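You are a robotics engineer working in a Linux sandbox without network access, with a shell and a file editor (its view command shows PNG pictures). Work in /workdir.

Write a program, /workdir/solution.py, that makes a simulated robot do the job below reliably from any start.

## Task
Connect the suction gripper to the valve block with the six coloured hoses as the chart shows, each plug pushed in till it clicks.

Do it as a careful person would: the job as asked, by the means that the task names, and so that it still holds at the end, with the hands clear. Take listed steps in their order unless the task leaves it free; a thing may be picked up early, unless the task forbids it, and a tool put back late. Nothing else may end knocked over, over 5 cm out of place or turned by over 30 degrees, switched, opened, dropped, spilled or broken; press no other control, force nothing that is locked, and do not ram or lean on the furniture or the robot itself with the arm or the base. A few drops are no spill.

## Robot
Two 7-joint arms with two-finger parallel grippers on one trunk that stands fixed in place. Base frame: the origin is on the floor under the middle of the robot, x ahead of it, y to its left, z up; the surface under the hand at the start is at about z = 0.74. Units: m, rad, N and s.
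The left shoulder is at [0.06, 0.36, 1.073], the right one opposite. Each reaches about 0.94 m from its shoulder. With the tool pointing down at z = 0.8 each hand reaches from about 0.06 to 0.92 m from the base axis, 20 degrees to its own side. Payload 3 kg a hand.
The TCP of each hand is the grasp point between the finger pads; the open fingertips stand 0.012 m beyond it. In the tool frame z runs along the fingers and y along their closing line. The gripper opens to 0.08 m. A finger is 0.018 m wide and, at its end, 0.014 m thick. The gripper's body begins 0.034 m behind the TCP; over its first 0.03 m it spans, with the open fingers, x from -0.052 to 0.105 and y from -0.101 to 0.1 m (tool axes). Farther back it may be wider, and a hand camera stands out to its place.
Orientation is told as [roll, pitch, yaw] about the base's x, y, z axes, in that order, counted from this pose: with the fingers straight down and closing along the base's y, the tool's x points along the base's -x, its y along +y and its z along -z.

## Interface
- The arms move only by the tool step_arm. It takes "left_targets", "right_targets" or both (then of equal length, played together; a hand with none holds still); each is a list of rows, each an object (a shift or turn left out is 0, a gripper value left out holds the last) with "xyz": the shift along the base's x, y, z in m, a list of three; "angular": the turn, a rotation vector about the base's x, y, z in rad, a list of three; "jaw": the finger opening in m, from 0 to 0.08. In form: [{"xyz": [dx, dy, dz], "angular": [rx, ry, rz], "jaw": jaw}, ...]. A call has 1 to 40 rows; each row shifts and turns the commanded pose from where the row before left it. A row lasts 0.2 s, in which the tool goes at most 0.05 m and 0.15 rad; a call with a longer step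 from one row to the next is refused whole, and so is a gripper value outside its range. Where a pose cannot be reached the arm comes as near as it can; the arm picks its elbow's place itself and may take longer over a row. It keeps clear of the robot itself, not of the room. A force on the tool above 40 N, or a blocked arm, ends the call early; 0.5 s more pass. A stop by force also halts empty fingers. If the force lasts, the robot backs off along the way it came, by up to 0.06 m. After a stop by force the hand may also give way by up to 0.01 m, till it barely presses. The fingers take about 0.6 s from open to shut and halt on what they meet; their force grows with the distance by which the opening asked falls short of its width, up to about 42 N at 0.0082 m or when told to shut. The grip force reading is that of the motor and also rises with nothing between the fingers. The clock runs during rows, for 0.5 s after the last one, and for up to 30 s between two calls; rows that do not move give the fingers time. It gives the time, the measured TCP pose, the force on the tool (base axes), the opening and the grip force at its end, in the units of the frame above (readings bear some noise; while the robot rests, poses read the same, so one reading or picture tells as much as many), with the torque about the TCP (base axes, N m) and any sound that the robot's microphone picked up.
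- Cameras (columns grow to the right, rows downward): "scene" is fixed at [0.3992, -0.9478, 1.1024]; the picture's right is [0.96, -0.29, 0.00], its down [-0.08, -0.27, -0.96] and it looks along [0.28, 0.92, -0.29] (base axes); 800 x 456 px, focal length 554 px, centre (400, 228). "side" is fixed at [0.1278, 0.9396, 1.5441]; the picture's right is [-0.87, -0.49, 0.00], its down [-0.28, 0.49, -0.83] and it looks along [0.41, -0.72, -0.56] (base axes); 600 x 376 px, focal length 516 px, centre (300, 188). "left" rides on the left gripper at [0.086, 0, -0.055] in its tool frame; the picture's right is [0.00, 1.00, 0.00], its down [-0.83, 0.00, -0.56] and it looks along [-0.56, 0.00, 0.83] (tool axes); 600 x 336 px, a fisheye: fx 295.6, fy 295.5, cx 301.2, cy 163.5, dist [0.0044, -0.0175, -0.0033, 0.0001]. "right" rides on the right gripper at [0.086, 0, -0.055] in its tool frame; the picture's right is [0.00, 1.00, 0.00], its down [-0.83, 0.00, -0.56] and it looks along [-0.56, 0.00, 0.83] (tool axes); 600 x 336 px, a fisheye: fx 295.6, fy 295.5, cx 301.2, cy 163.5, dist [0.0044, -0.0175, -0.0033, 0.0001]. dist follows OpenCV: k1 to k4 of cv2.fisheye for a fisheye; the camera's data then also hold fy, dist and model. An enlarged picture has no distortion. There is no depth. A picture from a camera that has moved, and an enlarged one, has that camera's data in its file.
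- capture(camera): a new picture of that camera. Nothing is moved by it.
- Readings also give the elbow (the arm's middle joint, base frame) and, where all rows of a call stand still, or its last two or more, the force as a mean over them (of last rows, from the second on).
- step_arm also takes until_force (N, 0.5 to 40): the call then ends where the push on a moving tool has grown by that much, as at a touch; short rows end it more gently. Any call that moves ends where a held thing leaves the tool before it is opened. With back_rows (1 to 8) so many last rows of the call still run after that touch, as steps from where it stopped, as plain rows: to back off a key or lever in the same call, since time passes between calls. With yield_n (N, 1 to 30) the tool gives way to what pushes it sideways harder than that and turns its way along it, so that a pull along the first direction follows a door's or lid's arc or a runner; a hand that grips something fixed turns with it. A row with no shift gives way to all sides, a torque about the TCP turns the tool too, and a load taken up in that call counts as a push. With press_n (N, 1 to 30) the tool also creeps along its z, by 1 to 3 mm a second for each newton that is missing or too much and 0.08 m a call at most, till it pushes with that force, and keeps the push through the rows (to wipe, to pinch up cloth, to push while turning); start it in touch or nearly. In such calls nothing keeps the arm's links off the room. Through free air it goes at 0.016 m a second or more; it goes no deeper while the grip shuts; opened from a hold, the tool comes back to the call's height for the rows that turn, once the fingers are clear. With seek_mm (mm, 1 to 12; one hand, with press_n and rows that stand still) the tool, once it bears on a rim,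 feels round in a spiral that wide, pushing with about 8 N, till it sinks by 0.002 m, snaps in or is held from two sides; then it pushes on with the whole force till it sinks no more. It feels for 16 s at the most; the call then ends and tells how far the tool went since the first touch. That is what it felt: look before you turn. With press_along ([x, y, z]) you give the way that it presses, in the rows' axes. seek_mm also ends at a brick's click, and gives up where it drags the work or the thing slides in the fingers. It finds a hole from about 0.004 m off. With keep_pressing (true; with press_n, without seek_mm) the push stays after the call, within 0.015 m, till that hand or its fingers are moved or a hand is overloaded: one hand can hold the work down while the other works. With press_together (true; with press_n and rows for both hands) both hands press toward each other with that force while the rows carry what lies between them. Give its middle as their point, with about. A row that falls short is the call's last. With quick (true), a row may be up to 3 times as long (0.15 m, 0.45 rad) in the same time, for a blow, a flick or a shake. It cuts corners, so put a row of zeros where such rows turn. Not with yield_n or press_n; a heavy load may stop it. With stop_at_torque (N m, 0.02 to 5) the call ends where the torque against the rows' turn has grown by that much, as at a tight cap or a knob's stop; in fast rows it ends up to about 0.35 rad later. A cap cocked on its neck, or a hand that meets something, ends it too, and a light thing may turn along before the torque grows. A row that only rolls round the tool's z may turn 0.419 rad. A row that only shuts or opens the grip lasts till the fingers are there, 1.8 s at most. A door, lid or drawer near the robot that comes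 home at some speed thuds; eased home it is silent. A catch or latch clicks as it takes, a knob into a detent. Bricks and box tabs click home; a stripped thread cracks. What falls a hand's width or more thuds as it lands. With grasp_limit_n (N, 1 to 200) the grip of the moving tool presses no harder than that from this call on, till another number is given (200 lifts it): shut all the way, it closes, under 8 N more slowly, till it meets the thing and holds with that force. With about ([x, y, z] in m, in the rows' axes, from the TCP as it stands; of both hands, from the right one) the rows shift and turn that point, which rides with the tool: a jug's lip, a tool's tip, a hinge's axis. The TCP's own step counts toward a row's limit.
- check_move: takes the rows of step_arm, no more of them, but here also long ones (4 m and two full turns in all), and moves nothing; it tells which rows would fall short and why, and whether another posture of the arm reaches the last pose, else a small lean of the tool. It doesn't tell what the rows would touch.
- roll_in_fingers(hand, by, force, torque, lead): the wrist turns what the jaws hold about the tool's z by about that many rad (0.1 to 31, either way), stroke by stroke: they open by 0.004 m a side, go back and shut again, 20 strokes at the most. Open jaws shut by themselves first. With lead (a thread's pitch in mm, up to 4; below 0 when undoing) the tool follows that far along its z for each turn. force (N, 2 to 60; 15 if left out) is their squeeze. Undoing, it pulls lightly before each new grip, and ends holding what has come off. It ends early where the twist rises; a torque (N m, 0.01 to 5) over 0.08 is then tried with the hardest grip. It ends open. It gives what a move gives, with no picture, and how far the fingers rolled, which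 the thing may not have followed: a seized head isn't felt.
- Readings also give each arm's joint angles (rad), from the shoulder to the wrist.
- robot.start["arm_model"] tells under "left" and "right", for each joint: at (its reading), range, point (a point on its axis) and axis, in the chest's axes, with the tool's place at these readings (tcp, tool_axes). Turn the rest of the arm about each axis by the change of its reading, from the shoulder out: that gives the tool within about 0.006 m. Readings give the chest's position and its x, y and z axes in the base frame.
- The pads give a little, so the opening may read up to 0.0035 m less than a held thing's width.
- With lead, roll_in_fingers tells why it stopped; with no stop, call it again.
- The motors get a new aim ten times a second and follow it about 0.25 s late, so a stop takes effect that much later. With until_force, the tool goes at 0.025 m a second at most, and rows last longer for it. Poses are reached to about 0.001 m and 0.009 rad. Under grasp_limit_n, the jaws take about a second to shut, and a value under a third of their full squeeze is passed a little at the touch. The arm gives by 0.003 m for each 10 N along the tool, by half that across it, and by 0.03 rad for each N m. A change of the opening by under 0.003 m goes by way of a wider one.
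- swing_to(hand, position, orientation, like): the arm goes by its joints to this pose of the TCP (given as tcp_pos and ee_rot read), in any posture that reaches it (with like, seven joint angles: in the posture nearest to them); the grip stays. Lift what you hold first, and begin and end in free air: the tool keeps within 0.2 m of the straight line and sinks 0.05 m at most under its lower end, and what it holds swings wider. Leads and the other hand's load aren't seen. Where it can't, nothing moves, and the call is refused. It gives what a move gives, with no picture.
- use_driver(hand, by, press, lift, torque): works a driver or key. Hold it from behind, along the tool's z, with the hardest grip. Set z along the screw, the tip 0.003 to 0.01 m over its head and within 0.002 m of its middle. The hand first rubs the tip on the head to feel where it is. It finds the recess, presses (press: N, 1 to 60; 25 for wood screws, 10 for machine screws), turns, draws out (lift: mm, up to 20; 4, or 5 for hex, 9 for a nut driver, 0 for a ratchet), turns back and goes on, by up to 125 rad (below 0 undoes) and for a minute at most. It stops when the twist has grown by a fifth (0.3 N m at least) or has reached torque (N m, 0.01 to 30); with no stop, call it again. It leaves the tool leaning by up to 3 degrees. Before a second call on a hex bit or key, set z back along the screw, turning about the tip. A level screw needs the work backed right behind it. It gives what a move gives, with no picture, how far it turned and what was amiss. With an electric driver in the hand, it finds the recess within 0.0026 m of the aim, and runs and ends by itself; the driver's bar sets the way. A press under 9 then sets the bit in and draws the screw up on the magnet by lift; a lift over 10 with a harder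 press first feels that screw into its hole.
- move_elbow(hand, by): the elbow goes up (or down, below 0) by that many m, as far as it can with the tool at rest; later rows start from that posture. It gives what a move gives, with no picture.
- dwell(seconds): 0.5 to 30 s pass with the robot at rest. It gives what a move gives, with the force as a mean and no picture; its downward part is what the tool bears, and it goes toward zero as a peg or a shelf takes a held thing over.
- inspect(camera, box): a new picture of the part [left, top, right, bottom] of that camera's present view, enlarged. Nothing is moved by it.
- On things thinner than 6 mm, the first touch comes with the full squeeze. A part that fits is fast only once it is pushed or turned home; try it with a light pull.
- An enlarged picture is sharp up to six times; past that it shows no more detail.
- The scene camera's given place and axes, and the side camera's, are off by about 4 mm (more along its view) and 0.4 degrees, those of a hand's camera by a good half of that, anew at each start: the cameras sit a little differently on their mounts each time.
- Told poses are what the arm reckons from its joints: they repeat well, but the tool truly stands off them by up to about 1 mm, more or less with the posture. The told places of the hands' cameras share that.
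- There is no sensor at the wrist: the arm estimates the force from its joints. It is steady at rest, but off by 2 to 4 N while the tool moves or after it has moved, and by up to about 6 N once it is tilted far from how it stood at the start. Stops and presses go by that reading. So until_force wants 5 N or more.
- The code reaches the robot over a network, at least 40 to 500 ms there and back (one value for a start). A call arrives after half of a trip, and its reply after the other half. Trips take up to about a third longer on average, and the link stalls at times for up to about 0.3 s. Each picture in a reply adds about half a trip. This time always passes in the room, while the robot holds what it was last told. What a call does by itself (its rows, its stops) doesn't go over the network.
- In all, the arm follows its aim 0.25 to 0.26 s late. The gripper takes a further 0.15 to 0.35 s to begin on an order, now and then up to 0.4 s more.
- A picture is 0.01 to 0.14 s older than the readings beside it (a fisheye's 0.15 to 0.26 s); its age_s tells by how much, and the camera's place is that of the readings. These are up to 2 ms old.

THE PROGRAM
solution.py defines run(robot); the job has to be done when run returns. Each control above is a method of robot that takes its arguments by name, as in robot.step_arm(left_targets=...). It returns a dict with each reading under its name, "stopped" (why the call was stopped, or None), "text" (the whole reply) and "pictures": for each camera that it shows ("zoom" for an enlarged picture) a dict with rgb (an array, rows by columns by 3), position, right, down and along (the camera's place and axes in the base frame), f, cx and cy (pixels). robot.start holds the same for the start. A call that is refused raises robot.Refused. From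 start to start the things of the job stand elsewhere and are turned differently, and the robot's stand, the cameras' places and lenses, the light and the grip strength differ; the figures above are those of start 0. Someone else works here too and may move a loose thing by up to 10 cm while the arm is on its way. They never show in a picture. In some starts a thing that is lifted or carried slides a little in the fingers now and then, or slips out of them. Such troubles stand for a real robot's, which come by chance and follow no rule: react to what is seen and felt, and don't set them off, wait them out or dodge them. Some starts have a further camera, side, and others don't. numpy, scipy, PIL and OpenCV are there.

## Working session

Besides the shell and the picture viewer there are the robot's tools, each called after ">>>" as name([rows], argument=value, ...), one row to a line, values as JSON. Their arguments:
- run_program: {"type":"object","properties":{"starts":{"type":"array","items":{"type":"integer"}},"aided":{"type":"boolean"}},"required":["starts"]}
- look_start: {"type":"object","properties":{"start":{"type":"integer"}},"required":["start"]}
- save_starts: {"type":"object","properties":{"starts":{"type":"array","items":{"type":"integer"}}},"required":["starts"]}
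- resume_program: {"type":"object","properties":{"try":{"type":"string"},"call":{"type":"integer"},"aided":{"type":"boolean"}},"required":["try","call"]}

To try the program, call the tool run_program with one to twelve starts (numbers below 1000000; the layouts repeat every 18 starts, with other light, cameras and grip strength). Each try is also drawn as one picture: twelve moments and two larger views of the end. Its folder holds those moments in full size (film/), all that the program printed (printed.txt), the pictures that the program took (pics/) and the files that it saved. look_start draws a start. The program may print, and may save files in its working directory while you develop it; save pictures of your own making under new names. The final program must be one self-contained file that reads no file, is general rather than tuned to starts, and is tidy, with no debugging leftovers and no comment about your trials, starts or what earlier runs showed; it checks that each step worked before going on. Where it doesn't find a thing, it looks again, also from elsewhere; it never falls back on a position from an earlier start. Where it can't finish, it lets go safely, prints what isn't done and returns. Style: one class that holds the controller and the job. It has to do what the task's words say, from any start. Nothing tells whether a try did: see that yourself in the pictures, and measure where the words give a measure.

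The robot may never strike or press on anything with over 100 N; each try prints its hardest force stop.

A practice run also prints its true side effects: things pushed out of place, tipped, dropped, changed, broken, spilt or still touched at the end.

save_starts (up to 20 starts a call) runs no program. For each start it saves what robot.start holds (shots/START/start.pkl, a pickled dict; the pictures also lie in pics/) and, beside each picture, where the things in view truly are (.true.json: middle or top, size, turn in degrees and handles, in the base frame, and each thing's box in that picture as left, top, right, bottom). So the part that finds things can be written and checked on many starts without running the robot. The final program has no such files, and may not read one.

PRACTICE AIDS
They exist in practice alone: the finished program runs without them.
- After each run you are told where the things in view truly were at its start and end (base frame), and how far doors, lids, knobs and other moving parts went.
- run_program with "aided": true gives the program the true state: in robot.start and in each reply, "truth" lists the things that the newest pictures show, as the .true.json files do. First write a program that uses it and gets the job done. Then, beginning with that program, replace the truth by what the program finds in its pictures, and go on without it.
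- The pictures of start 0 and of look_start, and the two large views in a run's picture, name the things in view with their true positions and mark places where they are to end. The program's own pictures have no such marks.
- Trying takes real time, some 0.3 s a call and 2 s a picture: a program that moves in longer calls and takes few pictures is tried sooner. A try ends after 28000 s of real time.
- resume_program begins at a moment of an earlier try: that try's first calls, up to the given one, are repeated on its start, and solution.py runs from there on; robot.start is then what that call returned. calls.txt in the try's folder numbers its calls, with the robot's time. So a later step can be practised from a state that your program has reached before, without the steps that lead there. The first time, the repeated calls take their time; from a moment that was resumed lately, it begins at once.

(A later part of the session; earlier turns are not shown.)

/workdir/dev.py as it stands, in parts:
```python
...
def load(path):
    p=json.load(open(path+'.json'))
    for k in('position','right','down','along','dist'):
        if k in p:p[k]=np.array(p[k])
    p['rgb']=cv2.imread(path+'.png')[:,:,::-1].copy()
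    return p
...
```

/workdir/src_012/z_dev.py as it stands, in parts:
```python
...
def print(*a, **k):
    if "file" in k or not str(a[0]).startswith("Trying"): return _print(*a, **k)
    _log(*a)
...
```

```bash
cd /workdir && cat src/b_vision.py; cat src/z_dev.py
```

```text
# ---------------------------------------------------------------------------- pictures

def camera_axes(picture):
    return np.array([picture["right"], picture["down"], picture["along"]])


def lens_scale(picture, angle):
    """The distance from a fisheye picture's centre, in focal lengths, of a ray at this angle."""
    return angle * np.polyval([*picture["dist"][::-1], 1.0], np.minimum(angle, 1.3) ** 2)


def project(picture, points):
    """The pixels (column, row) at which a picture shows these points."""
    local = (points - picture["position"]) @ camera_axes(picture).T
    if picture.get("model") == "fisheye":
        radius = np.hypot(local[..., 0], local[..., 1]) + 1e-9
        scale = lens_scale(picture, np.arctan2(radius, local[..., 2])) / radius
    else:
        scale = 1 / np.maximum(local[..., 2], 1e-3)
    focal = [picture["f"], picture.get("fy", picture["f"])]
    return (local[..., :2] * scale[..., None] * focal + [picture["cx"], picture["cy"]]).astype(np.float32)


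def pixel_ray(picture, pixel):
    """The ray through a pixel of a fisheye picture, in the camera's axes."""
    offset = (np.asarray(pixel) - [picture["cx"], picture["cy"]]) / [picture["f"], picture["fy"]]
    angles = np.linspace(0, 1.2, 400)
    angle = np.interp(np.linalg.norm(offset), lens_scale(picture, angles), angles)
    return np.array([*(np.sin(angle) * offset / np.linalg.norm(offset)), np.cos(angle)])


def sample(image, pixels):
    return ndimage.map_coordinates(image, [pixels[..., 1], pixels[..., 0]], order=1)


def blur(image, sigma):
    return cv2.GaussianBlur(image.astype(np.float32), (0, 0), sigma)


def disc(radius):
    return cv2.getStructuringElement(cv2.MORPH_ELLIPSE, (2 * int(round(radius)) + 1,) * 2)


def ramp(value, zero, one):
    return np.clip((value - zero) / (one - zero), 0, 1).astype(np.float32)


def balanced(picture):
    """The picture with the colour of its bright ground, table or paper, taken as white."""
    rgb = picture["rgb"].astype(np.float32)
    pixels = rgb[::3, ::3].reshape(-1, 3)
    level = pixels.min(1)
    low, high = np.percentile(level, [65, 95])
    return rgb / np.maximum(np.median(pixels[(level >= low) & (level <= high)], 0), 1.0)


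def colour_layers(image, light=1.0):
    """How much each pixel of a balanced image looks like each hose colour, and like brass."""
    hue, saturation, value = cv2.split(cv2.cvtColor(np.maximum(image, 0), cv2.COLOR_RGB2HSV))
    chroma = saturation * value / light
    vivid = ramp(chroma, 0.12, 0.24) * ramp(saturation, 0.22, 0.42)

    def near(middle, width):
        return ramp(np.abs((hue - middle + 180) % 360 - 180), width + 2.5, width - 2.5)

    widths = {"red": 10.5, "orange": 9.5, "yellow": 7.5, "green": 35.0, "blue": 30.0}
    layers = {colour: vivid * near(HUES[colour], widths[colour]) for colour in HUES}
    layers["black"] = ramp(value / light, 0.62, 0.45) * ramp(chroma, 0.2, 0.12)
    layers["brass"] = ramp(chroma, 0.08, 0.2) * ramp(saturation, 0.18, 0.35) * near(42.0, 11.0)
    return layers


def camera_error(pictures):
    """How far a hand camera truly sits from its told place, in its own axes.

    The open finger pads are the only things that stay dark in all of its pictures."""
    brightest = blur(np.max([balanced(picture).mean(2) for picture in pictures], 0), 1.0)
    picture, rays, areas = pictures[0], [], []
    for sign in (-1, 1):
        pad = PAD_MIDDLE + [sign * PAD_SPACING / 2, 0, 0]
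        column, row = project(picture, picture["position"] + pad @ camera_axes(picture)).astype(int)
        left, top = column - 45, row - 50
        window = brightest[top:row + 50, left:column + 45]
        dark = (window < np.percentile(window, 10) + 0.2).astype(np.uint8)
        count, _, stats, middles = cv2.connectedComponentsWithStats(
            cv2.morphologyEx(dark, cv2.MORPH_OPEN, disc(2)))
        if count < 2:
            return np.zeros(3)
        largest = 1 + np.argmax(stats[1:, cv2.CC_STAT_AREA])
        areas.append(stats[largest, cv2.CC_STAT_AREA])
        rays.append(pixel_ray(picture, middles[largest] + [left, top]))
    error = PAD_MIDDLE - (rays[0] + rays[1]) / 2 * PAD_SPACING / (rays[1][0] - rays[0][0])
    return error if max(areas) < 1.2 * min(areas) and np.abs(error).max() < 0.01 else np.zeros(3)


# ---------------------------------------------------------------------------- ports and chart

def ring_points(places, yaw, radius):
    turn = np.linspace(0, 2 * np.pi, 14, endpoint=False)[:, None]
    return places[..., None, :] + radius * (np.cos(turn) * ahead(yaw + np.pi / 2) + np.sin(turn) * UP)


def ring_scores(picture, brass, places, yaw):
    """How well the picture shows a port's brass ring at each of these places."""
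    inner, ring, outer = (sample(brass, project(picture, ring_points(places, yaw, radius))).mean(-1)
                          for radius in (0.002, RING_RADIUS, 0.0135))
    return ring - 0.5 * inner - outer


def brass_of(picture):
    return blur(colour_layers(balanced(picture))["brass"], 0.7)


def spot_ports(picture, x_span, y_span):
    """The likeliest row of ports in an area."""
    step = 0.002
    xs, ys = np.arange(*x_span, step), np.arange(y_span[0] - 0.11, y_span[1] + 0.11, step)
    grid = np.stack(np.broadcast_arrays(xs[:, None], ys, TABLE + PORT_HEIGHT), -1)
    rings = np.maximum(ring_scores(picture, brass_of(picture), grid, 0.0), 0) ** 0.7
    yaws = np.arange(-0.3, 0.31, 0.03)
    totals = np.array([sum(np.roll(rings, -offset, (0, 1))
                           for offset in np.round(port_places([0, 0, yaw])[:, :2] / step).astype(int)) for yaw in yaws])
    k, i, j = np.unravel_index(totals.argmax(), totals.shape)
    return np.array([xs[i], ys[j], yaws[k]])


def fit_ports(picture, row):
    """The row of ports that best fits a close picture, and the score of its faintest ring."""
    brass = brass_of(picture)

    def scores(row):
        return ring_scores(picture, brass, port_places(row), row[2])

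    guesses = row + lattice((-0.01, 0.01), (-0.008, 0.008), (0.0, 0.0), step=0.002)
    row = max(guesses, key=lambda row: scores(row).mean())
    row, _ = polish(lambda row: scores(row).mean(), row, np.array([0.001, 0.001, 0.01]))
    return row, scores(row).min()


def port_colours(picture, row, out):
    """How much of each colour a picture shows so far out from each port of a row."""
    layers = colour_layers(balanced(picture))
    spots = lattice((-out - 0.002, -out + 0.002), (-0.002, 0.002), (0.006, 0.006), step=0.002) @ level_axes(row[2])
    pixels = project(picture, port_places(row)[:, None] + spots)
    return {colour: sample(layers[colour], pixels).mean(1) for colour in COLOURS}


def block_shade(picture, row):
    """The brightness of a block's face between its ports."""
    ports = port_places(row)
    return float(np.median(sample(balanced(picture).mean(2), project(picture, (ports[1:] + ports[:-1]) / 2))))


BAR_HEIGHTS = LOWEST_BAR + BAR_PITCH * np.arange(5, -1, -1)


def find_chart(picture, x_span, y_span):
    """The chart's place [x, y, yaw], the colours of its bars from the top down, and how sure they are."""
    layers = colour_layers(balanced(picture))
    layers = [blur(layers[colour], 1.0) for colour in COLOURS]
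    painted = np.max(layers, 0)
    along = np.array([-0.108, -0.085, -0.06, 0.06, 0.085, 0.108])
    rim = BAR_WIDTH / 2 - 0.003
    bars = [a.ravel() for a in np.broadcast_arrays(along, BAR_HEIGHTS[:, None] + rim * np.array([1, -1] * 3))]
    gaps = [a.ravel() for a in np.broadcast_arrays(along[::5], np.r_[BAR_HEIGHTS + BAR_PITCH / 2, 0.045][:, None])]
    ends = [a.ravel() for a in np.broadcast_arrays((BAR_LENGTH / 2 + 0.007) * np.array([-1, 1]), BAR_HEIGHTS[:, None])]

    def matches(chart):
        pixels = project(picture, chart_points(chart, *bars))
        return np.stack([sample(layer, pixels).reshape(*pixels.shape[:-2], 6, 6).mean(-1) for layer in layers], -1)

    def score(chart):
        match = matches(chart)
        blank = sum(sample(painted, project(picture, chart_points(chart, *part))).mean(-1) for part in (gaps, ends))
        return match.max(-1).mean(-1) + match.max(-2).mean(-1) - 0.6 * blank

    guesses = lattice(x_span, np.array(y_span) / 3, (-0.05, 0.05), step=0.007) * [1, 3, 14]
    starts = guesses[np.argsort(-score(guesses))[:4]]
    chart, _ = max((polish(score, start, np.array([0.004, 0.01, 0.04])) for start in starts), key=lambda fit: fit[1])
    match = matches(chart)
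    rows, columns = linear_sum_assignment(-match)
    return chart, [COLOURS[k] for k in columns], np.sort(match[rows, columns])[1]


def letter_shapes():
    """The capitals A to F, 36 px high."""
    def arc(x, y, rx, ry, first, last):
        return [(x + rx * np.cos(a), y + ry * np.sin(a)) for a in np.radians(np.linspace(first, last, 12))]

    strokes = {
        "A": [[(-13, 15), (0, -15), (13, 15)], [(-9, 6), (9, 6)]],
        "B": [[(-11, 15), (-11, -15), *arc(2, -8, 8, 7, -90, 90), (-11, -1), *arc(3, 7, 9, 8, -90, 90), (-11, 15)]],
        "C": [arc(1, 0, 13, 15, 35, 325)],
        "D": [[(-11, 15), (-11, -15), *arc(-1, 0, 13, 15, -90, 90), (-11, 15)]],
        "E": [[(11, -15), (-10, -15), (-10, 15), (11, 15)], [(-10, 0), (9, 0)]],
        "F": [[(11, -15), (-9, -15), (-9, 15)], [(-9, 1), (10, 1)]]}
    shapes = []
    for letter in LETTERS:
        ink = np.zeros((46, 46), np.uint8)
        cv2.polylines(ink, [np.int32(np.round(line)) + 23 for line in strokes[letter]], False, 1, 5)
        shapes.append(blur(ink, 2.0))
    return shapes


def read_letters(picture, chart):
    """The number of the letter beside each bar, and by how much this reading beats the next best."""
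    grey = balanced(picture).mean(2)
    across, up = np.meshgrid(np.arange(-56, 57) * 0.00061, np.arange(38, -35, -1) * 0.00061)
    match = np.zeros((6, 6))
    for k, height in enumerate(BAR_HEIGHTS):
        points = chart_points(chart, LETTER_COLUMN + across.ravel(), height + up.ravel())
        cell = blur(-sample(grey, project(picture, points)).reshape(across.shape), 1.0)
        match[k] = [cv2.matchTemplate(cell, shape, cv2.TM_CCOEFF_NORMED).max() for shape in letter_shapes()]
    orders = np.array(list(itertools.permutations(range(6))))
    totals = match[np.arange(6), orders].sum(1)
    best, second = np.argsort(-totals)[:2]
    legible = np.sort(match[np.arange(6), orders[best]])[1] > 0.55
    return list(orders[best]), (totals[best] - totals[second]) * legible


# ---------------------------------------------------------------------------- hoses

def hidden_pixels(picture, outlines):
    """The pixels that lie outside the lens or behind one of the convex things outlined by points."""
    hidden = np.ones(picture["rgb"].shape[:2], np.uint8)
    cv2.circle(hidden, (int(picture["cx"]), int(picture["cy"])), int(picture["f"]), 0, -1)
    for points in outlines:
        points = (points[:, None] + np.linspace(0, 1, 5)[:, None, None, None] * (points - points[:, None])
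                  ).reshape(-1, 3) if len(points) <= 8 else points
        offsets = points - picture["position"]
        points = points[offsets @ picture["along"] > 0.3 * np.linalg.norm(offsets, axis=1)]
        if len(points) > 2:
            cv2.fillConvexPoly(hidden, cv2.convexHull(np.int32(project(picture, points))), 1)
    hidden[[0, -1]] = hidden[:, [0, -1]] = 1
    return cv2.dilate(hidden, disc(2))


def table_outline(bright, step):
    """The part of a map that is table: the hull of its largest bright patch."""
    patches = cv2.morphologyEx(cv2.morphologyEx(bright.astype(np.uint8), cv2.MORPH_CLOSE, disc(0.005 / step)),
                               cv2.MORPH_OPEN, disc(0.008 / step))
    table = np.zeros_like(patches)
    outlines, _ = cv2.findContours(patches, cv2.RETR_EXTERNAL, cv2.CHAIN_APPROX_SIMPLE)
    if outlines:
        cv2.fillConvexPoly(table, cv2.convexHull(max(outlines, key=cv2.contourArea)), 1)
    return table > 0


def bulky_things(view):
    """The ground covered by the plugs in a map, each with the raised bit of hose behind it."""
    side = np.array([(0.0235, 0.003), (0.011, 0.007), (-0.018, 0.007), (-0.024, 0.003), (-0.035, 0.002)])
    outline, bulky = np.vstack([side, side[::-1] * [1, -1]]), np.zeros_like(view.things)
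    for plug in itertools.chain(*view.plugs.values()):
        if plug.clarity > 1.12:
            corners = (local_points(plug.middle, plug.heading, outline) - view.origin) / view.step
            cv2.fillPoly(bulky, [np.int32(16 * corners[:, ::-1])], 1.0, shift=4)
    return bulky


def long_strands(layer, step):
    """A colour's layer without its specks and the glints on the plugs' brass."""
    _, labels, stats, _ = cv2.connectedComponentsWithStats((layer > 0.4).astype(np.uint8))
    lengths = np.hypot(stats[:, cv2.CC_STAT_WIDTH], stats[:, cv2.CC_STAT_HEIGHT]) * step
    return layer * (lengths > 0.032)[labels]


def top_view(pictures, x_span, y_span, step, outlines, height=TABLE + PLUG_RADIUS):
    """A map of a level plane, each part taken from the nearest camera that sees it."""
    xs, ys = np.arange(*x_span, step), np.arange(*y_span, step)
    grid = np.stack(np.broadcast_arrays(xs[:, None], ys, height), -1)
    image, nearest = np.ones(grid.shape, np.float32), np.full(grid.shape[:2], np.inf)
    for picture in pictures:
        pixels = project(picture, grid)
        hidden = cv2.remap(hidden_pixels(picture, outlines + picture["hands"]), pixels, None, cv2.INTER_NEAREST,
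                           borderValue=1)
        distance = np.where(hidden, np.inf, np.linalg.norm(grid - picture["position"], axis=-1))
        closer = distance < nearest
        image[closer] = cv2.remap(balanced(picture), pixels, None, cv2.INTER_CUBIC)[closer]
        nearest = np.minimum(nearest, distance)
    seen = np.isfinite(nearest)
    square = np.ones((int(0.033 / step) | 1,) * 2, np.uint8)
    ground = cv2.morphologyEx(blur(image.min(2), 0.002 / step) * seen, cv2.MORPH_CLOSE, square)
    layers = colour_layers(image, np.maximum(blur(ground, 0.004 / step), 0.5))
    table = table_outline(seen & (image.max(2) > 0.55), step)
    bright = ramp(image.max(2), 0.5, 0.7)
    for name, layer in layers.items():
        layer *= np.where(table, 1.0, 0.0 if name == "black" else bright)
    view = Record(origin=np.array([xs[0], ys[0]]), step=step, image=image, seen=seen, layers=layers, table=table,
                  inland=ndimage.distance_transform_edt(table) * step, things=np.max(list(layers.values()), 0),
                  strands={colour: long_strands(layers[colour], step) for colour in COLOURS})
    view.plugs = {colour: find_plugs(view, colour) for colour in COLOURS}
    view.bulky = bulky_things(view)
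    return view


def look_up(view, layer, places):
    """The values of one of a map's layers at these places."""
    return sample(layer, ((places - view.origin) / view.step)[..., ::-1])


def local_points(middles, headings, offsets):
    """Points at offsets (ahead, to the left) from each middle."""
    headings = np.asarray(headings)[..., None]
    return (np.asarray(middles)[..., None, :] + offsets[:, :1] * unit(headings)
            + offsets[:, 1:] * unit(headings + np.pi / 2))


def both_sides(offsets):
    return np.vstack([offsets, offsets * [1, -1]])


# The looks of a plug: (offsets from its middle, weight of its colour there, weight of brass there).
PLUG_PATTERN = (
    (both_sides(lattice((-0.017, 0.002), (0.003, 0.0055), step=0.004)), 1.0, 0.0),
    (both_sides(lattice((-0.022, 0.006), (0.0095, 0.012), step=0.005)), -0.5, 0.0),
    (both_sides(lattice((-0.032, -0.027), (0.006, 0.006), step=0.003)), -0.15, 0.0),
    (both_sides(lattice((0.009, 0.012), (0.001, 0.005), step=0.004)), -0.2, 0.2),
    (lattice((0.015, 0.023), (-0.001, 0.001), step=0.003), -0.2, 0.25),
    (lattice((0.033, 0.045), (-0.004, 0.004), step=0.004), -0.3, -0.1),
    (lattice((-0.042, -0.022), (0.0, 0.0), step=0.004), 0.25, 0.0))


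def find_plugs(view, colour):
    """The plugs of one colour in a map, the clearest first."""
    own, brass = (blur(view.layers[name], 0.001 / view.step) for name in (colour, "brass"))
    offsets = np.vstack([part for part, _, _ in PLUG_PATTERN])
    weights = np.vstack([np.tile([a, b], (len(part), 1)) / len(part) for part, a, b in PLUG_PATTERN])

    def score(plug):
        places = local_points(plug[..., :2], plug[..., 2], offsets)
        return look_up(view, own, places) @ weights[:, 0] + look_up(view, brass, places) @ weights[:, 1]

    bulk = blur(own, 0.004 / view.step)
    peaks = np.argwhere((bulk > 0.5) & (bulk == cv2.dilate(bulk, np.ones((int(0.016 / view.step) | 1,) * 2))))
    trials = np.array([(*(shift * unit(heading)), heading) for heading in np.radians(np.arange(-180, 180, 10))
                       for shift in (0.0, 0.004, 0.008, 0.012, 0.016)])
    plugs = []
    for peak in sorted(peaks, key=lambda peak: -bulk[tuple(peak)])[:14]:
        guesses = trials + [*(view.origin + peak * view.step), 0]
        scores = score(guesses)
        if scores.max() > 0.55:
            plug, clarity = polish(score, guesses[scores.argmax()], np.array([0.002, 0.002, 0.08]))
            plugs.append(Record(middle=plug[:2], heading=wrap(plug[2]), clarity=clarity))
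    kept = []
    for plug in sorted(plugs, key=lambda plug: -plug.clarity):
        if plug.clarity > 0.8 and all(np.linalg.norm(plug.middle - k.middle) > 0.035 for k in kept):
            kept.append(plug)
    return kept


TRACE_STEP = 0.006


def smooth(course):
    padded = np.pad(course, ((4, 4), (0, 0)), "reflect", reflect_type="odd")
    return ndimage.gaussian_filter1d(padded, 1.2, axis=0)[4:-4]


def trace_hose(view, colour, start, heading, length):
    """Follows a hose from one of its ends, also under other hoses; gives points TRACE_STEP apart."""
    own = blur(view.layers[colour], 0.0018 / view.step)
    unknown = np.maximum(blur(view.things, 0.002 / view.step), ~view.seen)
    gain = 1.5 * own + 0.55 * np.minimum(1.5 * unknown, 1) * (1 - own)
    turns = np.radians([-22, -13, -6, 0, 6, 13, 22])
    paths, headings, totals = np.array([[start]]), np.array([heading]), np.zeros(1)
    for _ in range(int(length / TRACE_STEP)):
        parents = np.repeat(np.arange(len(paths)), len(turns))
        headings = (headings[:, None] + turns).ravel()
        places = paths[parents, -1] + TRACE_STEP * unit(headings)
        gains = look_up(view, gain, places)
        if paths.shape[1] > 8:
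            gains[np.abs(paths[parents, :-6] - places[:, None]).max(2).min(1) < 0.008] = -0.3
        totals = totals[parents] + gains - 2.5 * np.tile(turns, len(paths)) ** 2
        order = np.argsort(-totals)
        cells = np.round(np.column_stack([places / 0.003, headings / 0.2]))[order] @ [1, 1e3, 1e6]
        keep = order[np.sort(np.unique(cells, return_index=True)[1])[:120]]
        paths = np.concatenate([paths[parents[keep]], places[keep, None]], 1)
        headings, totals = headings[keep], totals[keep]
    return smooth(paths[0])


def support(view, colour, course):
    """The share of a course that shows the hose, of as much as is in sight."""
    own = look_up(view, cv2.dilate(view.layers[colour], disc(0.002 / view.step)), course)
    return own.sum() / (look_up(view, view.seen.astype(np.float32), course).sum() + 3)


def hose_end(view, colour, plug, length=HOSE_LENGTH):
    """A plug with the course of its hose."""
    course = trace_hose(view, colour, plug.middle - PLUG_HALF * unit(plug.heading), plug.heading + np.pi, length)
    return Record(colour=colour, plug=plug, course=course, slack=PLUG_HALF, place=plug.middle,
                  trust=plug.clarity + support(view, colour, course[:35]))


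def far_end(colour, course):
    """The end that a hose with this course has, when its plug cannot be made out."""
    return Record(colour=colour, plug=None, course=course[::-1], slack=PLUG_HALF, place=course[-1], trust=0.0)


def find_ends(view, colour, taken=()):
    """The ends of one hose that a map shows, the clearest first, but for those at the taken places."""
    ends = [hose_end(view, colour, plug) for plug in view.plugs[colour][:4]
            if all(distance(plug.middle, place) > 0.06 for place in taken)]
    ends = sorted((end for end in ends if end.trust > 1.6), key=lambda end: -end.trust)
    first = [end for end in ends if end.plug.clarity > 1.1][:1]
    return first + [end for end in ends if first and end is not first[0]
                    and (end.plug.clarity > 1.2 or distance(end.place, first[0].course[-1]) < 0.07)][:1]


def stretch_near(view, colour, place, heading, slack):
    """The stretch of hose near a place where it heads for a plug that is slack away, or None."""
    offsets = lattice((-0.012, 0.012), (0.0, 0.0), step=0.004)
    shifts = lattice((0.024, 0.024), (-0.035, 0.035), step=0.001)
    starts = local_points(place, heading, shifts)
    turns = np.linspace(-0.6, 0.6, 9)[:, None]
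    own = look_up(view, blur(view.layers[colour], 0.0012 / view.step), local_points(starts, heading + turns, offsets))
    scores = own.mean(-1) - 3 * np.abs(shifts[:, 1])
    turn, start = np.unravel_index(scores.argmax(), scores.shape)
    if scores.max() < 0.35:
        return None
    course = trace_hose(view, colour, starts[start], heading + turns[turn, 0] + np.pi, 0.06)
    return Record(colour=colour, plug=None, course=course, slack=slack - 0.024, place=place, trust=0.0)


def lying_on(view, end):
    """The colours of the hoses that lie on top of this one."""
    course = ndimage.zoom(end.course, (4, 1), order=1)
    hidden = course[look_up(view, view.layers[end.colour], course) < 0.3]
    return {colour for colour in COLOURS if colour != end.colour
            and (look_up(view, view.layers[colour], hidden) > 0.7).any()}


def side_room(view, things, middles, headings, radius):
    """The free room to the left and to the right of a hose or plug, where the fingers would go."""
    across = np.arange(0.001 + 2.5 * view.step, 0.031, 0.001)
    rooms = []
    for side in (1, -1):
        offsets = np.stack(np.meshgrid(np.linspace(-0.011, 0.011, 12), side * (radius + across)), -1)
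        found = look_up(view, things, local_points(middles, headings, offsets.reshape(-1, 2)))
        blocked = found.reshape(len(middles), len(across), -1).max(-1) > 0.55
        rooms.append(np.where(blocked, across, across[-1]).min(1))
    return np.transpose(rooms)




# ===== development logging (not part of the final program)
import time as _t, pickle as _pk, traceback as _tb
np.set_printoptions(precision=4, suppress=True, linewidth=200)
_LOG = open("log.txt", "w"); _T0 = _t.time(); _N = [0]; _J = [None]
_BGR = dict(red=(0,0,255),orange=(0,140,255),yellow=(0,255,255),green=(0,255,0),blue=(255,80,0),black=(255,0,255))
def _log(*a):
    print("%6.1f" % _J[0].reply["clock"], *a, file=_LOG, flush=True)
def _g(g):
    return None if g is None else "%s %s %s d=%.3f jaw=%.3f c=%.2f" % (g.colour, ("SHALLOW" if g.lift == SHALLOW else "READY") if g.ready else "plug" if g.radius > .005 else "hose", g.pose.round(3), g.slack, g.jaw, g.cost)
def _draw(view, ends=(), grips=(), name="map"):
    im = (np.clip(view.image*200, 0, 255)).astype(np.uint8)[:, :, ::-1].copy(); im[~view.table] //= 2; im[~view.seen] = (90, 60, 60)
    px = lambda p: np.int32(((p-view.origin)/view.step)[..., ::-1]*16)
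    for e in ends:
        for q in px(e.course[::2]): cv2.circle(im, tuple(map(int, q)), 10, (255, 255, 255), -1, cv2.LINE_AA, 4)
        if e.plug: cv2.polylines(im, [px(local_points(e.plug.middle, e.plug.heading, np.array([[-.024,.011],[.01,.011],[.03,0],[.01,-.011],[-.024,-.011]])))], True, _BGR[e.colour], 1, cv2.LINE_AA, 4)
    for g in grips:
        for s in (1, -1):
            cv2.polylines(im, [px(local_points(g.pose[:2], g.pose[3], np.array([[-.009,g.jaw/2],[.009,g.jaw/2],[.009,g.jaw/2+.014],[-.009,g.jaw/2+.014]])*[1,s]))], True, (255,255,0), 1, cv2.LINE_AA, 4)
    _N[0] += 1; f = "m%03d_%s.jpg" % (_N[0], name); cv2.imwrite(f, im[::-1, ::-1], [1, 92]); return f
def _wrap(owner, name, before=None, after=None):
    f = owner[name] if isinstance(owner, dict) else getattr(owner, name)
    def w(*a, **k):
        if before: before(*a, **k)
        try: r = f(*a, **k)
        except Setback as e:
            _log("  !!", name, e); raise
        if after: after(r, *a, **k)
        return r
    owner.__setitem__(name, w) if isinstance(owner, dict) else setattr(owner, name, w)
_C = [0]; _CAP = 1100
class _TimeUp(BaseException): pass
class _Robot:
    def __init__(s, r): s.r = r; s.start = r.start; s.Refused = r.Refused
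    def __getattr__(s, n):
        def f(**k):
            if _J[0].reply["clock"] > _CAP: raise _TimeUp
            _C[0] += 1; r = getattr(s.r, n)(**k)
            if n == "swing_to": _log("SWING", k["hand"], _J[0].reply[k["hand"]+"_joint angles"], r[k["hand"]+"_joint angles"], r["stopped"])
            if n == "step_arm":
                for h in HANDS:
                    if h + "_targets" in k:
                        print("%6.1f     #%d %s n=%d" % (r["clock"], _C[0], h[0], len(k[h+"_targets"])), {a: b for a, b in k.items() if "targets" not in a and a != "press_along"} or "", r[h+"_tcp_pos"], r[h+"_ee_rot"], "err", (1e3*(r[h+"_tcp_pos"]-_J[0].pose[h][:3])).round(1), "F", r[h+"_force"], "w", r[h+"_width"], "J", np.round(r[h+"_joint angles"], 1), file=_LOG)
                x = [l[:110 if "as much as" in l else 400] for l in r["text"].split("\n") if not l.startswith(("left_", "right_", "chest", "clock", "stops so far")) and "joints allow" not in l]
                if x: print("           ", x, file=_LOG)
            return r
        return f
_V = [None, None]
def _fg(r, site, hand, view, end, *a): _V[:] = view, end
_wrap(globals(), "find_grips", after=_fg)
def _mv(r, s, *a, **k):
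    _V[:] = r, None
    _pk.dump(dict(args=a, site=s.site, pose=s.pose, held=s.held), open("v%04d.pkl" % s.reply["clock"], "wb"))
_wrap(HoseJob, "map_of", after=_mv)
_wrap(HoseJob, "find_blocks", after=lambda r, s: _log("blocks", s.site.rows, r, s.camera_error))
_wrap(globals(), "fit_ports", after=lambda r, *a: _log("fit_ports", r))
_wrap(globals(), "read_letters", after=lambda r, *a: _log("letters", r, a[1]))
_wrap(HoseJob, "read_chart", after=lambda r, s, _: _log("chart", s.site.ports))
_F = {}
def _le(r, s, view, colour):
    _F[colour] = r; _log("  ends", colour, {h[0]: (e.place.round(3), round(float(e.trust), 2)) for h, e in r.items()})
    if any(s.held.values()) or view is not s.table_view: _log("   ", _draw(view, r.values()))
_wrap(HoseJob, "loose_ends", after=_le)
_wrap(HoseJob, "next_hose", before=lambda s: _F.clear(), after=lambda r, s: _log("NEXT", r[0], "call", _C[0], _draw(s.table_view, [e for x in _F.values() for e in x.values()], choose_grips(s.site, s.table_view, r[1], {}).values(), "next")))
_wrap(HoseJob, "take", before=lambda s, g: _log("take", {h[0]: _g(x) for h, x in g.items()}))
_wrap(HoseJob, "look_closely", after=lambda r, s, h, g: _log("close", h[0], _g(r), _V[1] and _V[1].plug and round(_V[1].plug.clarity, 2), _draw(_V[0], [_V[1]] if _V[1] else [], [r] if r else [], "close")))
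_wrap(HoseJob, "close_on", after=lambda r, s, h, g: _log("gripped" if r else "MISSED", h[0], getattr(g, "width", None)))
_wrap(globals(), "plan_laying", after=lambda r, *a: _log("laying", r and {h[0]: p[-1].round(3) for h, p in r.items()}))
_wrap(globals(), "plan_relaying", after=lambda r, *a: _log("RELAY", r and [p[:3].round(2) for p in r]))
_wrap(globals(), "plan_drawing", after=lambda r, *a: _log("drawing", r[0] if r[0] is None else r[0].round(3), round(float(r[1]), 2)))
for _n in ("draw", "lay_out", "lay_down", "put_down", "carry_to_ports", "check_ports"):
    _wrap(HoseJob, _n, before=lambda s, *a, _n=_n, **k: _log(_n, *a, k or ""))
_wrap(HoseJob, "push_in", before=lambda s, h, c: _log("push_in", h[0], c, "seat", seat_pose(s.site, h, c, s.held[h].pose)))
_wrap(globals(), "port_colours", after=lambda r, *a: _log("port_colours", {c: v.round(2) for c, v in r.items()}))
_print = print
def print(*a, **k):
    if "file" in k or not str(a[0]).startswith("Trying"): return _print(*a, **k)
    _log(*a)
def run(robot):
    job = HoseJob(_Robot(robot)); _J[0] = job
    try: job.run()
    except _TimeUp: print("TIME CAP", job.unfinished())
    finally:
        _log("END wall %.0f" % (_t.time() - _T0)); print("clock", job.reply["clock"], "wall %.0f" % (_t.time() - _T0))
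```

```bash
cd /workdir; ls runs/012_start4 | head -60; cat tcase.py; cat edit.py; W=200 ./hl 012 4 0 200
```

```text
calls.txt
film
film.png
log.txt
m001_next.jpg
m002_close.jpg
m003_map.jpg
m004_close.jpg
m005_next.jpg
m006_close.jpg
m007_map.jpg
m008_map.jpg
m009_map.jpg
m010_map.jpg
m011_close.jpg
m012_map.jpg
m013_close.jpg
m014_next.jpg
m015_close.jpg
m016_map.jpg
m017_close.jpg
m018_map.jpg
m019_close.jpg
m020_next.jpg
m021_close.jpg
m022_map.jpg
m023_close.jpg
pics
printed.txt
solution.py
v0019.pkl
v0033.pkl
v0048.pkl
v0056.pkl
v0102.pkl
v0113.pkl
v0129.pkl
v0134.pkl
v0140.pkl
v0166.pkl
v0173.pkl
v0201.pkl
v0208.pkl
v0256.pkl
v0267.pkl
v0274.pkl
v0304.pkl
v0313.pkl
v0327.pkl
v0334.pkl
v0382.pkl
v0392.pkl
v0403.pkl
v0421.pkl
v0429.pkl
v0475.pkl
v0485.pkl
v0496.pkl
v0501.pkl
v0510.pkl
"""tcase.py RUN START T COLOUR ...: plan on a logged map with the present source"""
exec(open('/workdir/offline.py').read()); exec(open('/workdir/src/d_job.py').read())
import time
def show(x): return (('S' if x.lift==SHALLOW else 'R') if x.ready else 'd%.2f'%x.slack,x.pose.round(3),round(float(x.cost),2))
def case(run,start,t,c,clear=True):
    view,st=view_of(f'runs/{run}_start{start}',float(t)); site=st.site
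    if len(site.solids)==6: site.solids[:5]=block_solids(site.rows['left'],False)+block_solids(site.rows['right'],True)
    if clear: site.misses=[]
    job=HoseJob.__new__(HoseJob); job.site,job.pose,job.held=site,st.pose,st.held
    t0=time.time(); print('--',run,start,t,c,'close' if view.step<.001 else '')
    if view.step<.001:
        h=min(HANDS,key=lambda h:distance(st.pose[h],view.origin+.075)); P=find_plugs(view,c)
        print([show(g) for g in find_grips(site,h,view,hose_end(view,c,P[0],.05))[:3]]); return view,job
    ends=job.loose_ends(view,c); busy={h:st.pose[h] for h in HANDS if st.held[h]}
    g=choose_grips(site,view,ends,busy); print({h:e.place for h,e in ends.items()},{h:show(x) for h,x in g.items()})
    for h,p in busy.items():
        print(' draw',plan_drawing(site,h,view,ends.get(OTHER[h]),p)); r=plan_relaying(site,h,view,st.held[h],p); print(' relay',r and np.array(r)[:,[0,1,2,5]].round(2).tolist())
    for h,x in g.items():
        if behind_blocks(site,x.pose): r=plan_relaying(site,h,view,x,x.pose); print(' relay',r and np.array(r)[:,[0,1,2,5]].round(2).tolist())
    print(' %.1f s'%(time.time()-t0)); return view,job
if __name__=='__main__':
    a=sys.argv[1:]
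    while a: case(*a[:4]); a=a[4:]
A,B,C,D,Z=('/workdir/src/%s.py'%x for x in ('a_geom','b_vision','c_plan','d_job','z_dev'))
def sub(f,a,b,n=1):
    s=open(f).read(); assert s.count(a)>=1,(f,a); assert n==0 or s.count(a)==n,(f,a,s.count(a)); open(f,'w').write(s.replace(a,b))
def cut(f,a,b,new):
    s=open(f).read(); i=s.index(a); j=s.index(b,i); open(f,'w').write(s[:i]+new+s[j:])
19 NEXT black call 15 m001
19 take l: black READY [.656 .349 .755 1.697 .26] c=.00 > lR c=.00 1.3 m002
42 drawing [.663 .515 .835 1.686 .26] 1.19
48 drawing [.664 .558 .835 1.69 .26] 1.86
48 take r: black SHALLOW [.736 -.064 .757 -1.535 .1] c=.30 > rS c=.30 1.5 m004 | IN r | IN l
102 NEXT orange call 48 m005
102 take l: orange READY [.64 .202 .755 1.587 .26] c=.00 > lR c=.00 1.39 m006
123 drawing [.642 .504 .835 1.562 .26] 1.04
[heard: thud, thud, thud]
129 drawing [.642 .561 .835 1.571 .26] 3.8
134 drawing None inf
140 drawing None inf
140 RELAY [([.64, .55, .9]), ([.64, .55, 1.24]), ([.65, .45, 1.39]), ([.65, -.01, 1.39]), ([.65, 0. , 1.31]), ([.65, .13, 1.2]), ([.65, .29, 1.05]), ([.65, .43, .92]), ([.65, .52, .84])]
166 drawing [.655 .575 .835 1.427 .26] 2.2
166 take r: orange plug [.564 -.058 .753 1.391 0.] c=1.68 > rp d=-.014 c=1.73 1.62 m011
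182 laying r: ([.633, -.543, .773, 1.571, 0. ,]), l: ([.633, .038, .82 , 1.571, .26 ,])
```

View /workdir/runs/012_start4/m005_next.jpg

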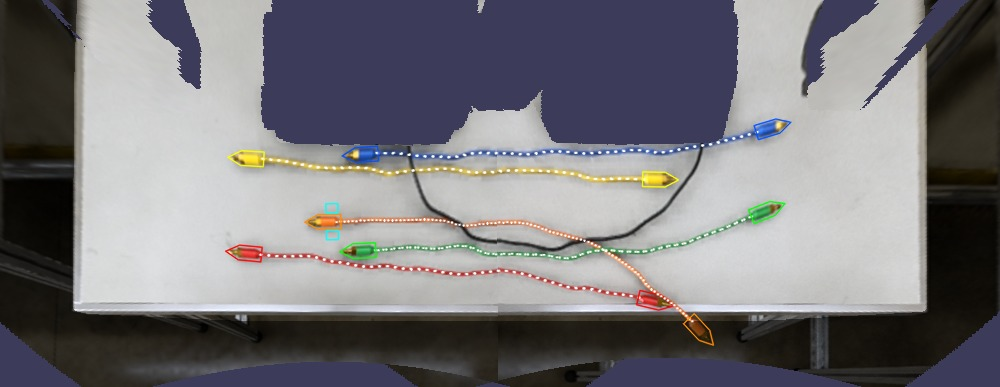

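```bash
cd /workdir && cat offline.py; python tcase.py 012 4 102 orange 012 4 19 orange; python - <<'E'
import json
d=json.load(open('shots/4/pics/000_scene.true.json')) if __import__('os').path.exists('shots/4/pics/000_scene.true.json') else None
print(d)
E
ls shots/4 shots/4/pics
```

```text
import sys,glob,re,pickle
exec(open('/workdir/src/a_geom.py').read()+open('/workdir/src/b_vision.py').read()+open('/workdir/src/c_plan.py').read())
import dev
np.set_printoptions(precision=3,suppress=True)
def site_of(run):
    L=open(run+'/log.txt').read()
    arr=lambda t:np.array(t.replace(',',' ').split(),float)
    a=[arr(x) for x in re.findall(r'array\(\[(.*?)\]',re.search(r' blocks .*',L)[0])]
    chart=arr(re.findall(r'letters .* \[(.*?)\]\n',L)[-1])
    rows=dict(left=a[0],right=a[1]); c='blue red yellow green black orange'.split()
    return Record(shoulders={h:np.array([.06,.36*SIDE[h],1.073]) for h in HANDS},rows=rows,misses=[],face=min(r[0] for r in rows.values()),middle=np.mean([r[1] for r in rows.values()]),
      solids=[b for r in rows.values() for b in block_solids(r,r[1]<0)]+[chart_solid(chart)],ports={'left':dict(zip(c,range(6))),'right':dict(zip(c,[2,0,4,1,5,3]))},err=dict(left=a[2],right=a[3]),seated=set())
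def surveys(run,site):
    F=sorted(glob.glob(run+'/pics/*_left.json')+glob.glob(run+'/pics/*_right.json')); import json
    ok=[f for f in F if abs(json.load(open(f))['position'][0]-site.face+.36)<.004 and abs(json.load(open(f))['position'][2]-1.09)<.004 and '000_' not in f]
    for f,g in zip(ok,ok[1:]):
        if 'left' in f and 'right' in g and F.index(g)==F.index(f)+1:
            P=[]
            for h,x in zip(HANDS,(f,g)):
                p=dev.load(x[:-5]); tcp=p['position']+[.086,0,-.055]; p['position']=p['position']+site.err[h]@camera_axes(p)
                p['hands']=[carried(make_pose(tcp),q) for q in hand_parts(0.08)[:2]]; P.append(p)
            yield f,top_view(P,(site.face-.38,site.face+.2),(site.middle-.75,site.middle+.75),.0015,[box_corners(b) for b in site.solids])
def view_of(run,t):
    """the map made at second t of a run, and the state then"""
    d=pickle.load(open(min(glob.glob(run+'/v*.pkl'),key=lambda f:abs(int(f[-8:-4])-t)),'rb')); a=d['args']
    return top_view(*a[:4],[box_corners(b) for b in d['site'].solids],*a[4:]),Record(**d)
-- 012 4 102 orange 
{'left': array([0.64 , 0.213]), 'right': array([ 0.477, -0.35 ])} {'left': ('R', array([0.64 , 0.202, 0.755, 1.587, 0.26 , 0.   ]), 0.0)}
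 0.5 s
-- 012 4 19 orange 
{'left': array([0.64 , 0.213]), 'right': array([ 0.477, -0.35 ])} {'left': ('R', array([0.64 , 0.202, 0.755, 1.583, 0.26 , 0.   ]), 0.0)}
 0.8 s
{'time_s': 0.0, 'things': [{'name': 'blue hose', 'centre': [0.753, -0.151, 0.743], 'corners': [[0.779, -0.438, 0.747], [0.779, -0.438, 0.747], [0.745, 0.139, 0.747], [0.745, 0.139, 0.747]], 'top_z': 0.747, 'box': [372, 215, 643, 334]}, {'name': 'blue hose plug', 'centre': [0.744, 0.161, 0.747], 'size': [0.014, 0.014, 0.047], 'yaw': -176.0, 'tilt': 90, 'foot_top_z': [0.74, 0.754], 'box': [358, 208, 374, 218]}, {'name': 'blue hose plug', 'centre': [0.784, -0.459, 0.747], 'size': [0.014, 0.014, 0.047], 'yaw': -165.0, 'tilt': 90, 'foot_top_z': [0.74, 0.754], 'box': [642, 329, 681, 347]}, {'name': 'red hose', 'centre': [0.568, 0.023, 0.743], 'corners': [[0.528, -0.264, 0.747], [0.594, 0.312, 0.747], [0.594, 0.312, 0.747], [0.528, -0.264, 0.747]], 'top_z': 0.747, 'box': [264, 207, 415, 338]}, {'name': 'red hose plug', 'centre': [0.596, 0.333, 0.747], 'size': [0.014, 0.014, 0.047], 'yaw': 175.0, 'tilt': 90, 'foot_top_z': [0.74, 0.754], 'box': [256, 200, 268, 210]}, {'name': 'red hose plug', 'centre': [0.523, -0.285, 0.747], 'size': [0.014, 0.014, 0.047], 'yaw': 166.0, 'tilt': 90, 'foot_top_z': [0.739, 0.754], 'box': [413, 336, 433, 359]}, {'name': 'yellow hose', 'centre': [0.721, 0.019, 0.743], 'corners': [[0.705, -0.27, 0.747], [0.737, 0.309, 0.747], [0.737, 0.309, 0.747], [0.705, -0.27, 0.747]], 'top_z': 0.747, 'box': [325, 194, 510, 301]}, {'name': 'yellow hose plug', 'centre': [0.738, 0.33, 0.747], 'size': [0.014, 0.014, 0.047], 'yaw': 177.0, 'tilt': 90, 'foot_top_z': [0.74, 0.754], 'box': [315, 188, 327, 197]}, {'name': 'yellow hose plug', 'centre': [0.707, -0.291, 0.747], 'size': [0.014, 0.014, 0.047],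 'yaw': -176.0, 'tilt': 90, 'foot_top_z': [0.74, 0.754], 'box': [509, 297, 538, 314]}, {'name': 'green hose', 'centre': [0.605, -0.147, 0.744], 'corners': [[0.649, -0.43, 0.746], [0.649, -0.43, 0.746], [0.596, 0.141, 0.746], [0.596, 0.141, 0.746]], 'top_z': 0.748, 'box': [307, 232, 578, 367]}, {'name': 'green hose plug', 'centre': [0.594, 0.162, 0.747], 'size': [0.014, 0.014, 0.047], 'yaw': -174.0, 'tilt': 90, 'foot_top_z': [0.738, 0.756], 'box': [292, 225, 309, 235]}, {'name': 'green hose plug', 'centre': [0.657, -0.45, 0.747], 'size': [0.014, 0.014, 0.047], 'yaw': -157.0, 'tilt': 90, 'foot_top_z': [0.738, 0.756], 'box': [577, 361, 619, 379]}, {'name': 'black hose', 'centre': [0.707, 0.056, 0.745], 'corners': [[0.742, -0.23, 0.747], [0.742, -0.23, 0.747], [0.66, 0.341, 0.747], [0.66, 0.341, 0.747]], 'top_z': 0.748, 'box': [287, 197, 507, 283]}, {'name': 'black hose plug', 'centre': [0.657, 0.363, 0.747], 'size': [0.014, 0.014, 0.047], 'yaw': -172.0, 'tilt': 89, 'foot_top_z': [0.737, 0.756], 'box': [274, 191, 289, 200]}, {'name': 'black hose plug', 'centre': [0.741, -0.251, 0.747], 'size': [0.014, 0.014, 0.047], 'yaw': 176.0, 'tilt': 88, 'foot_top_z': [0.737, 0.757], 'box': [506, 280, 531, 297]}, {'name': 'orange hose', 'centre': [0.612, -0.088, 0.743], 'corners': [[0.495, -0.34, 0.735], [0.644, 0.194, 0.747], [0.644, 0.194, 0.747], [0.495, -0.34, 0.735]], 'top_z': 0.747, 'box': [314, 218, 438, 383]}]}
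shots/4:
pics
start.pkl

shots/4/pics:
000_left.json
000_left.png
000_left.true.json
000_right.json
000_right.png
000_right.true.json
000_scene.json
000_scene.png
000_scene.true.json
000_side.json
000_side.png
000_side.true.json
```

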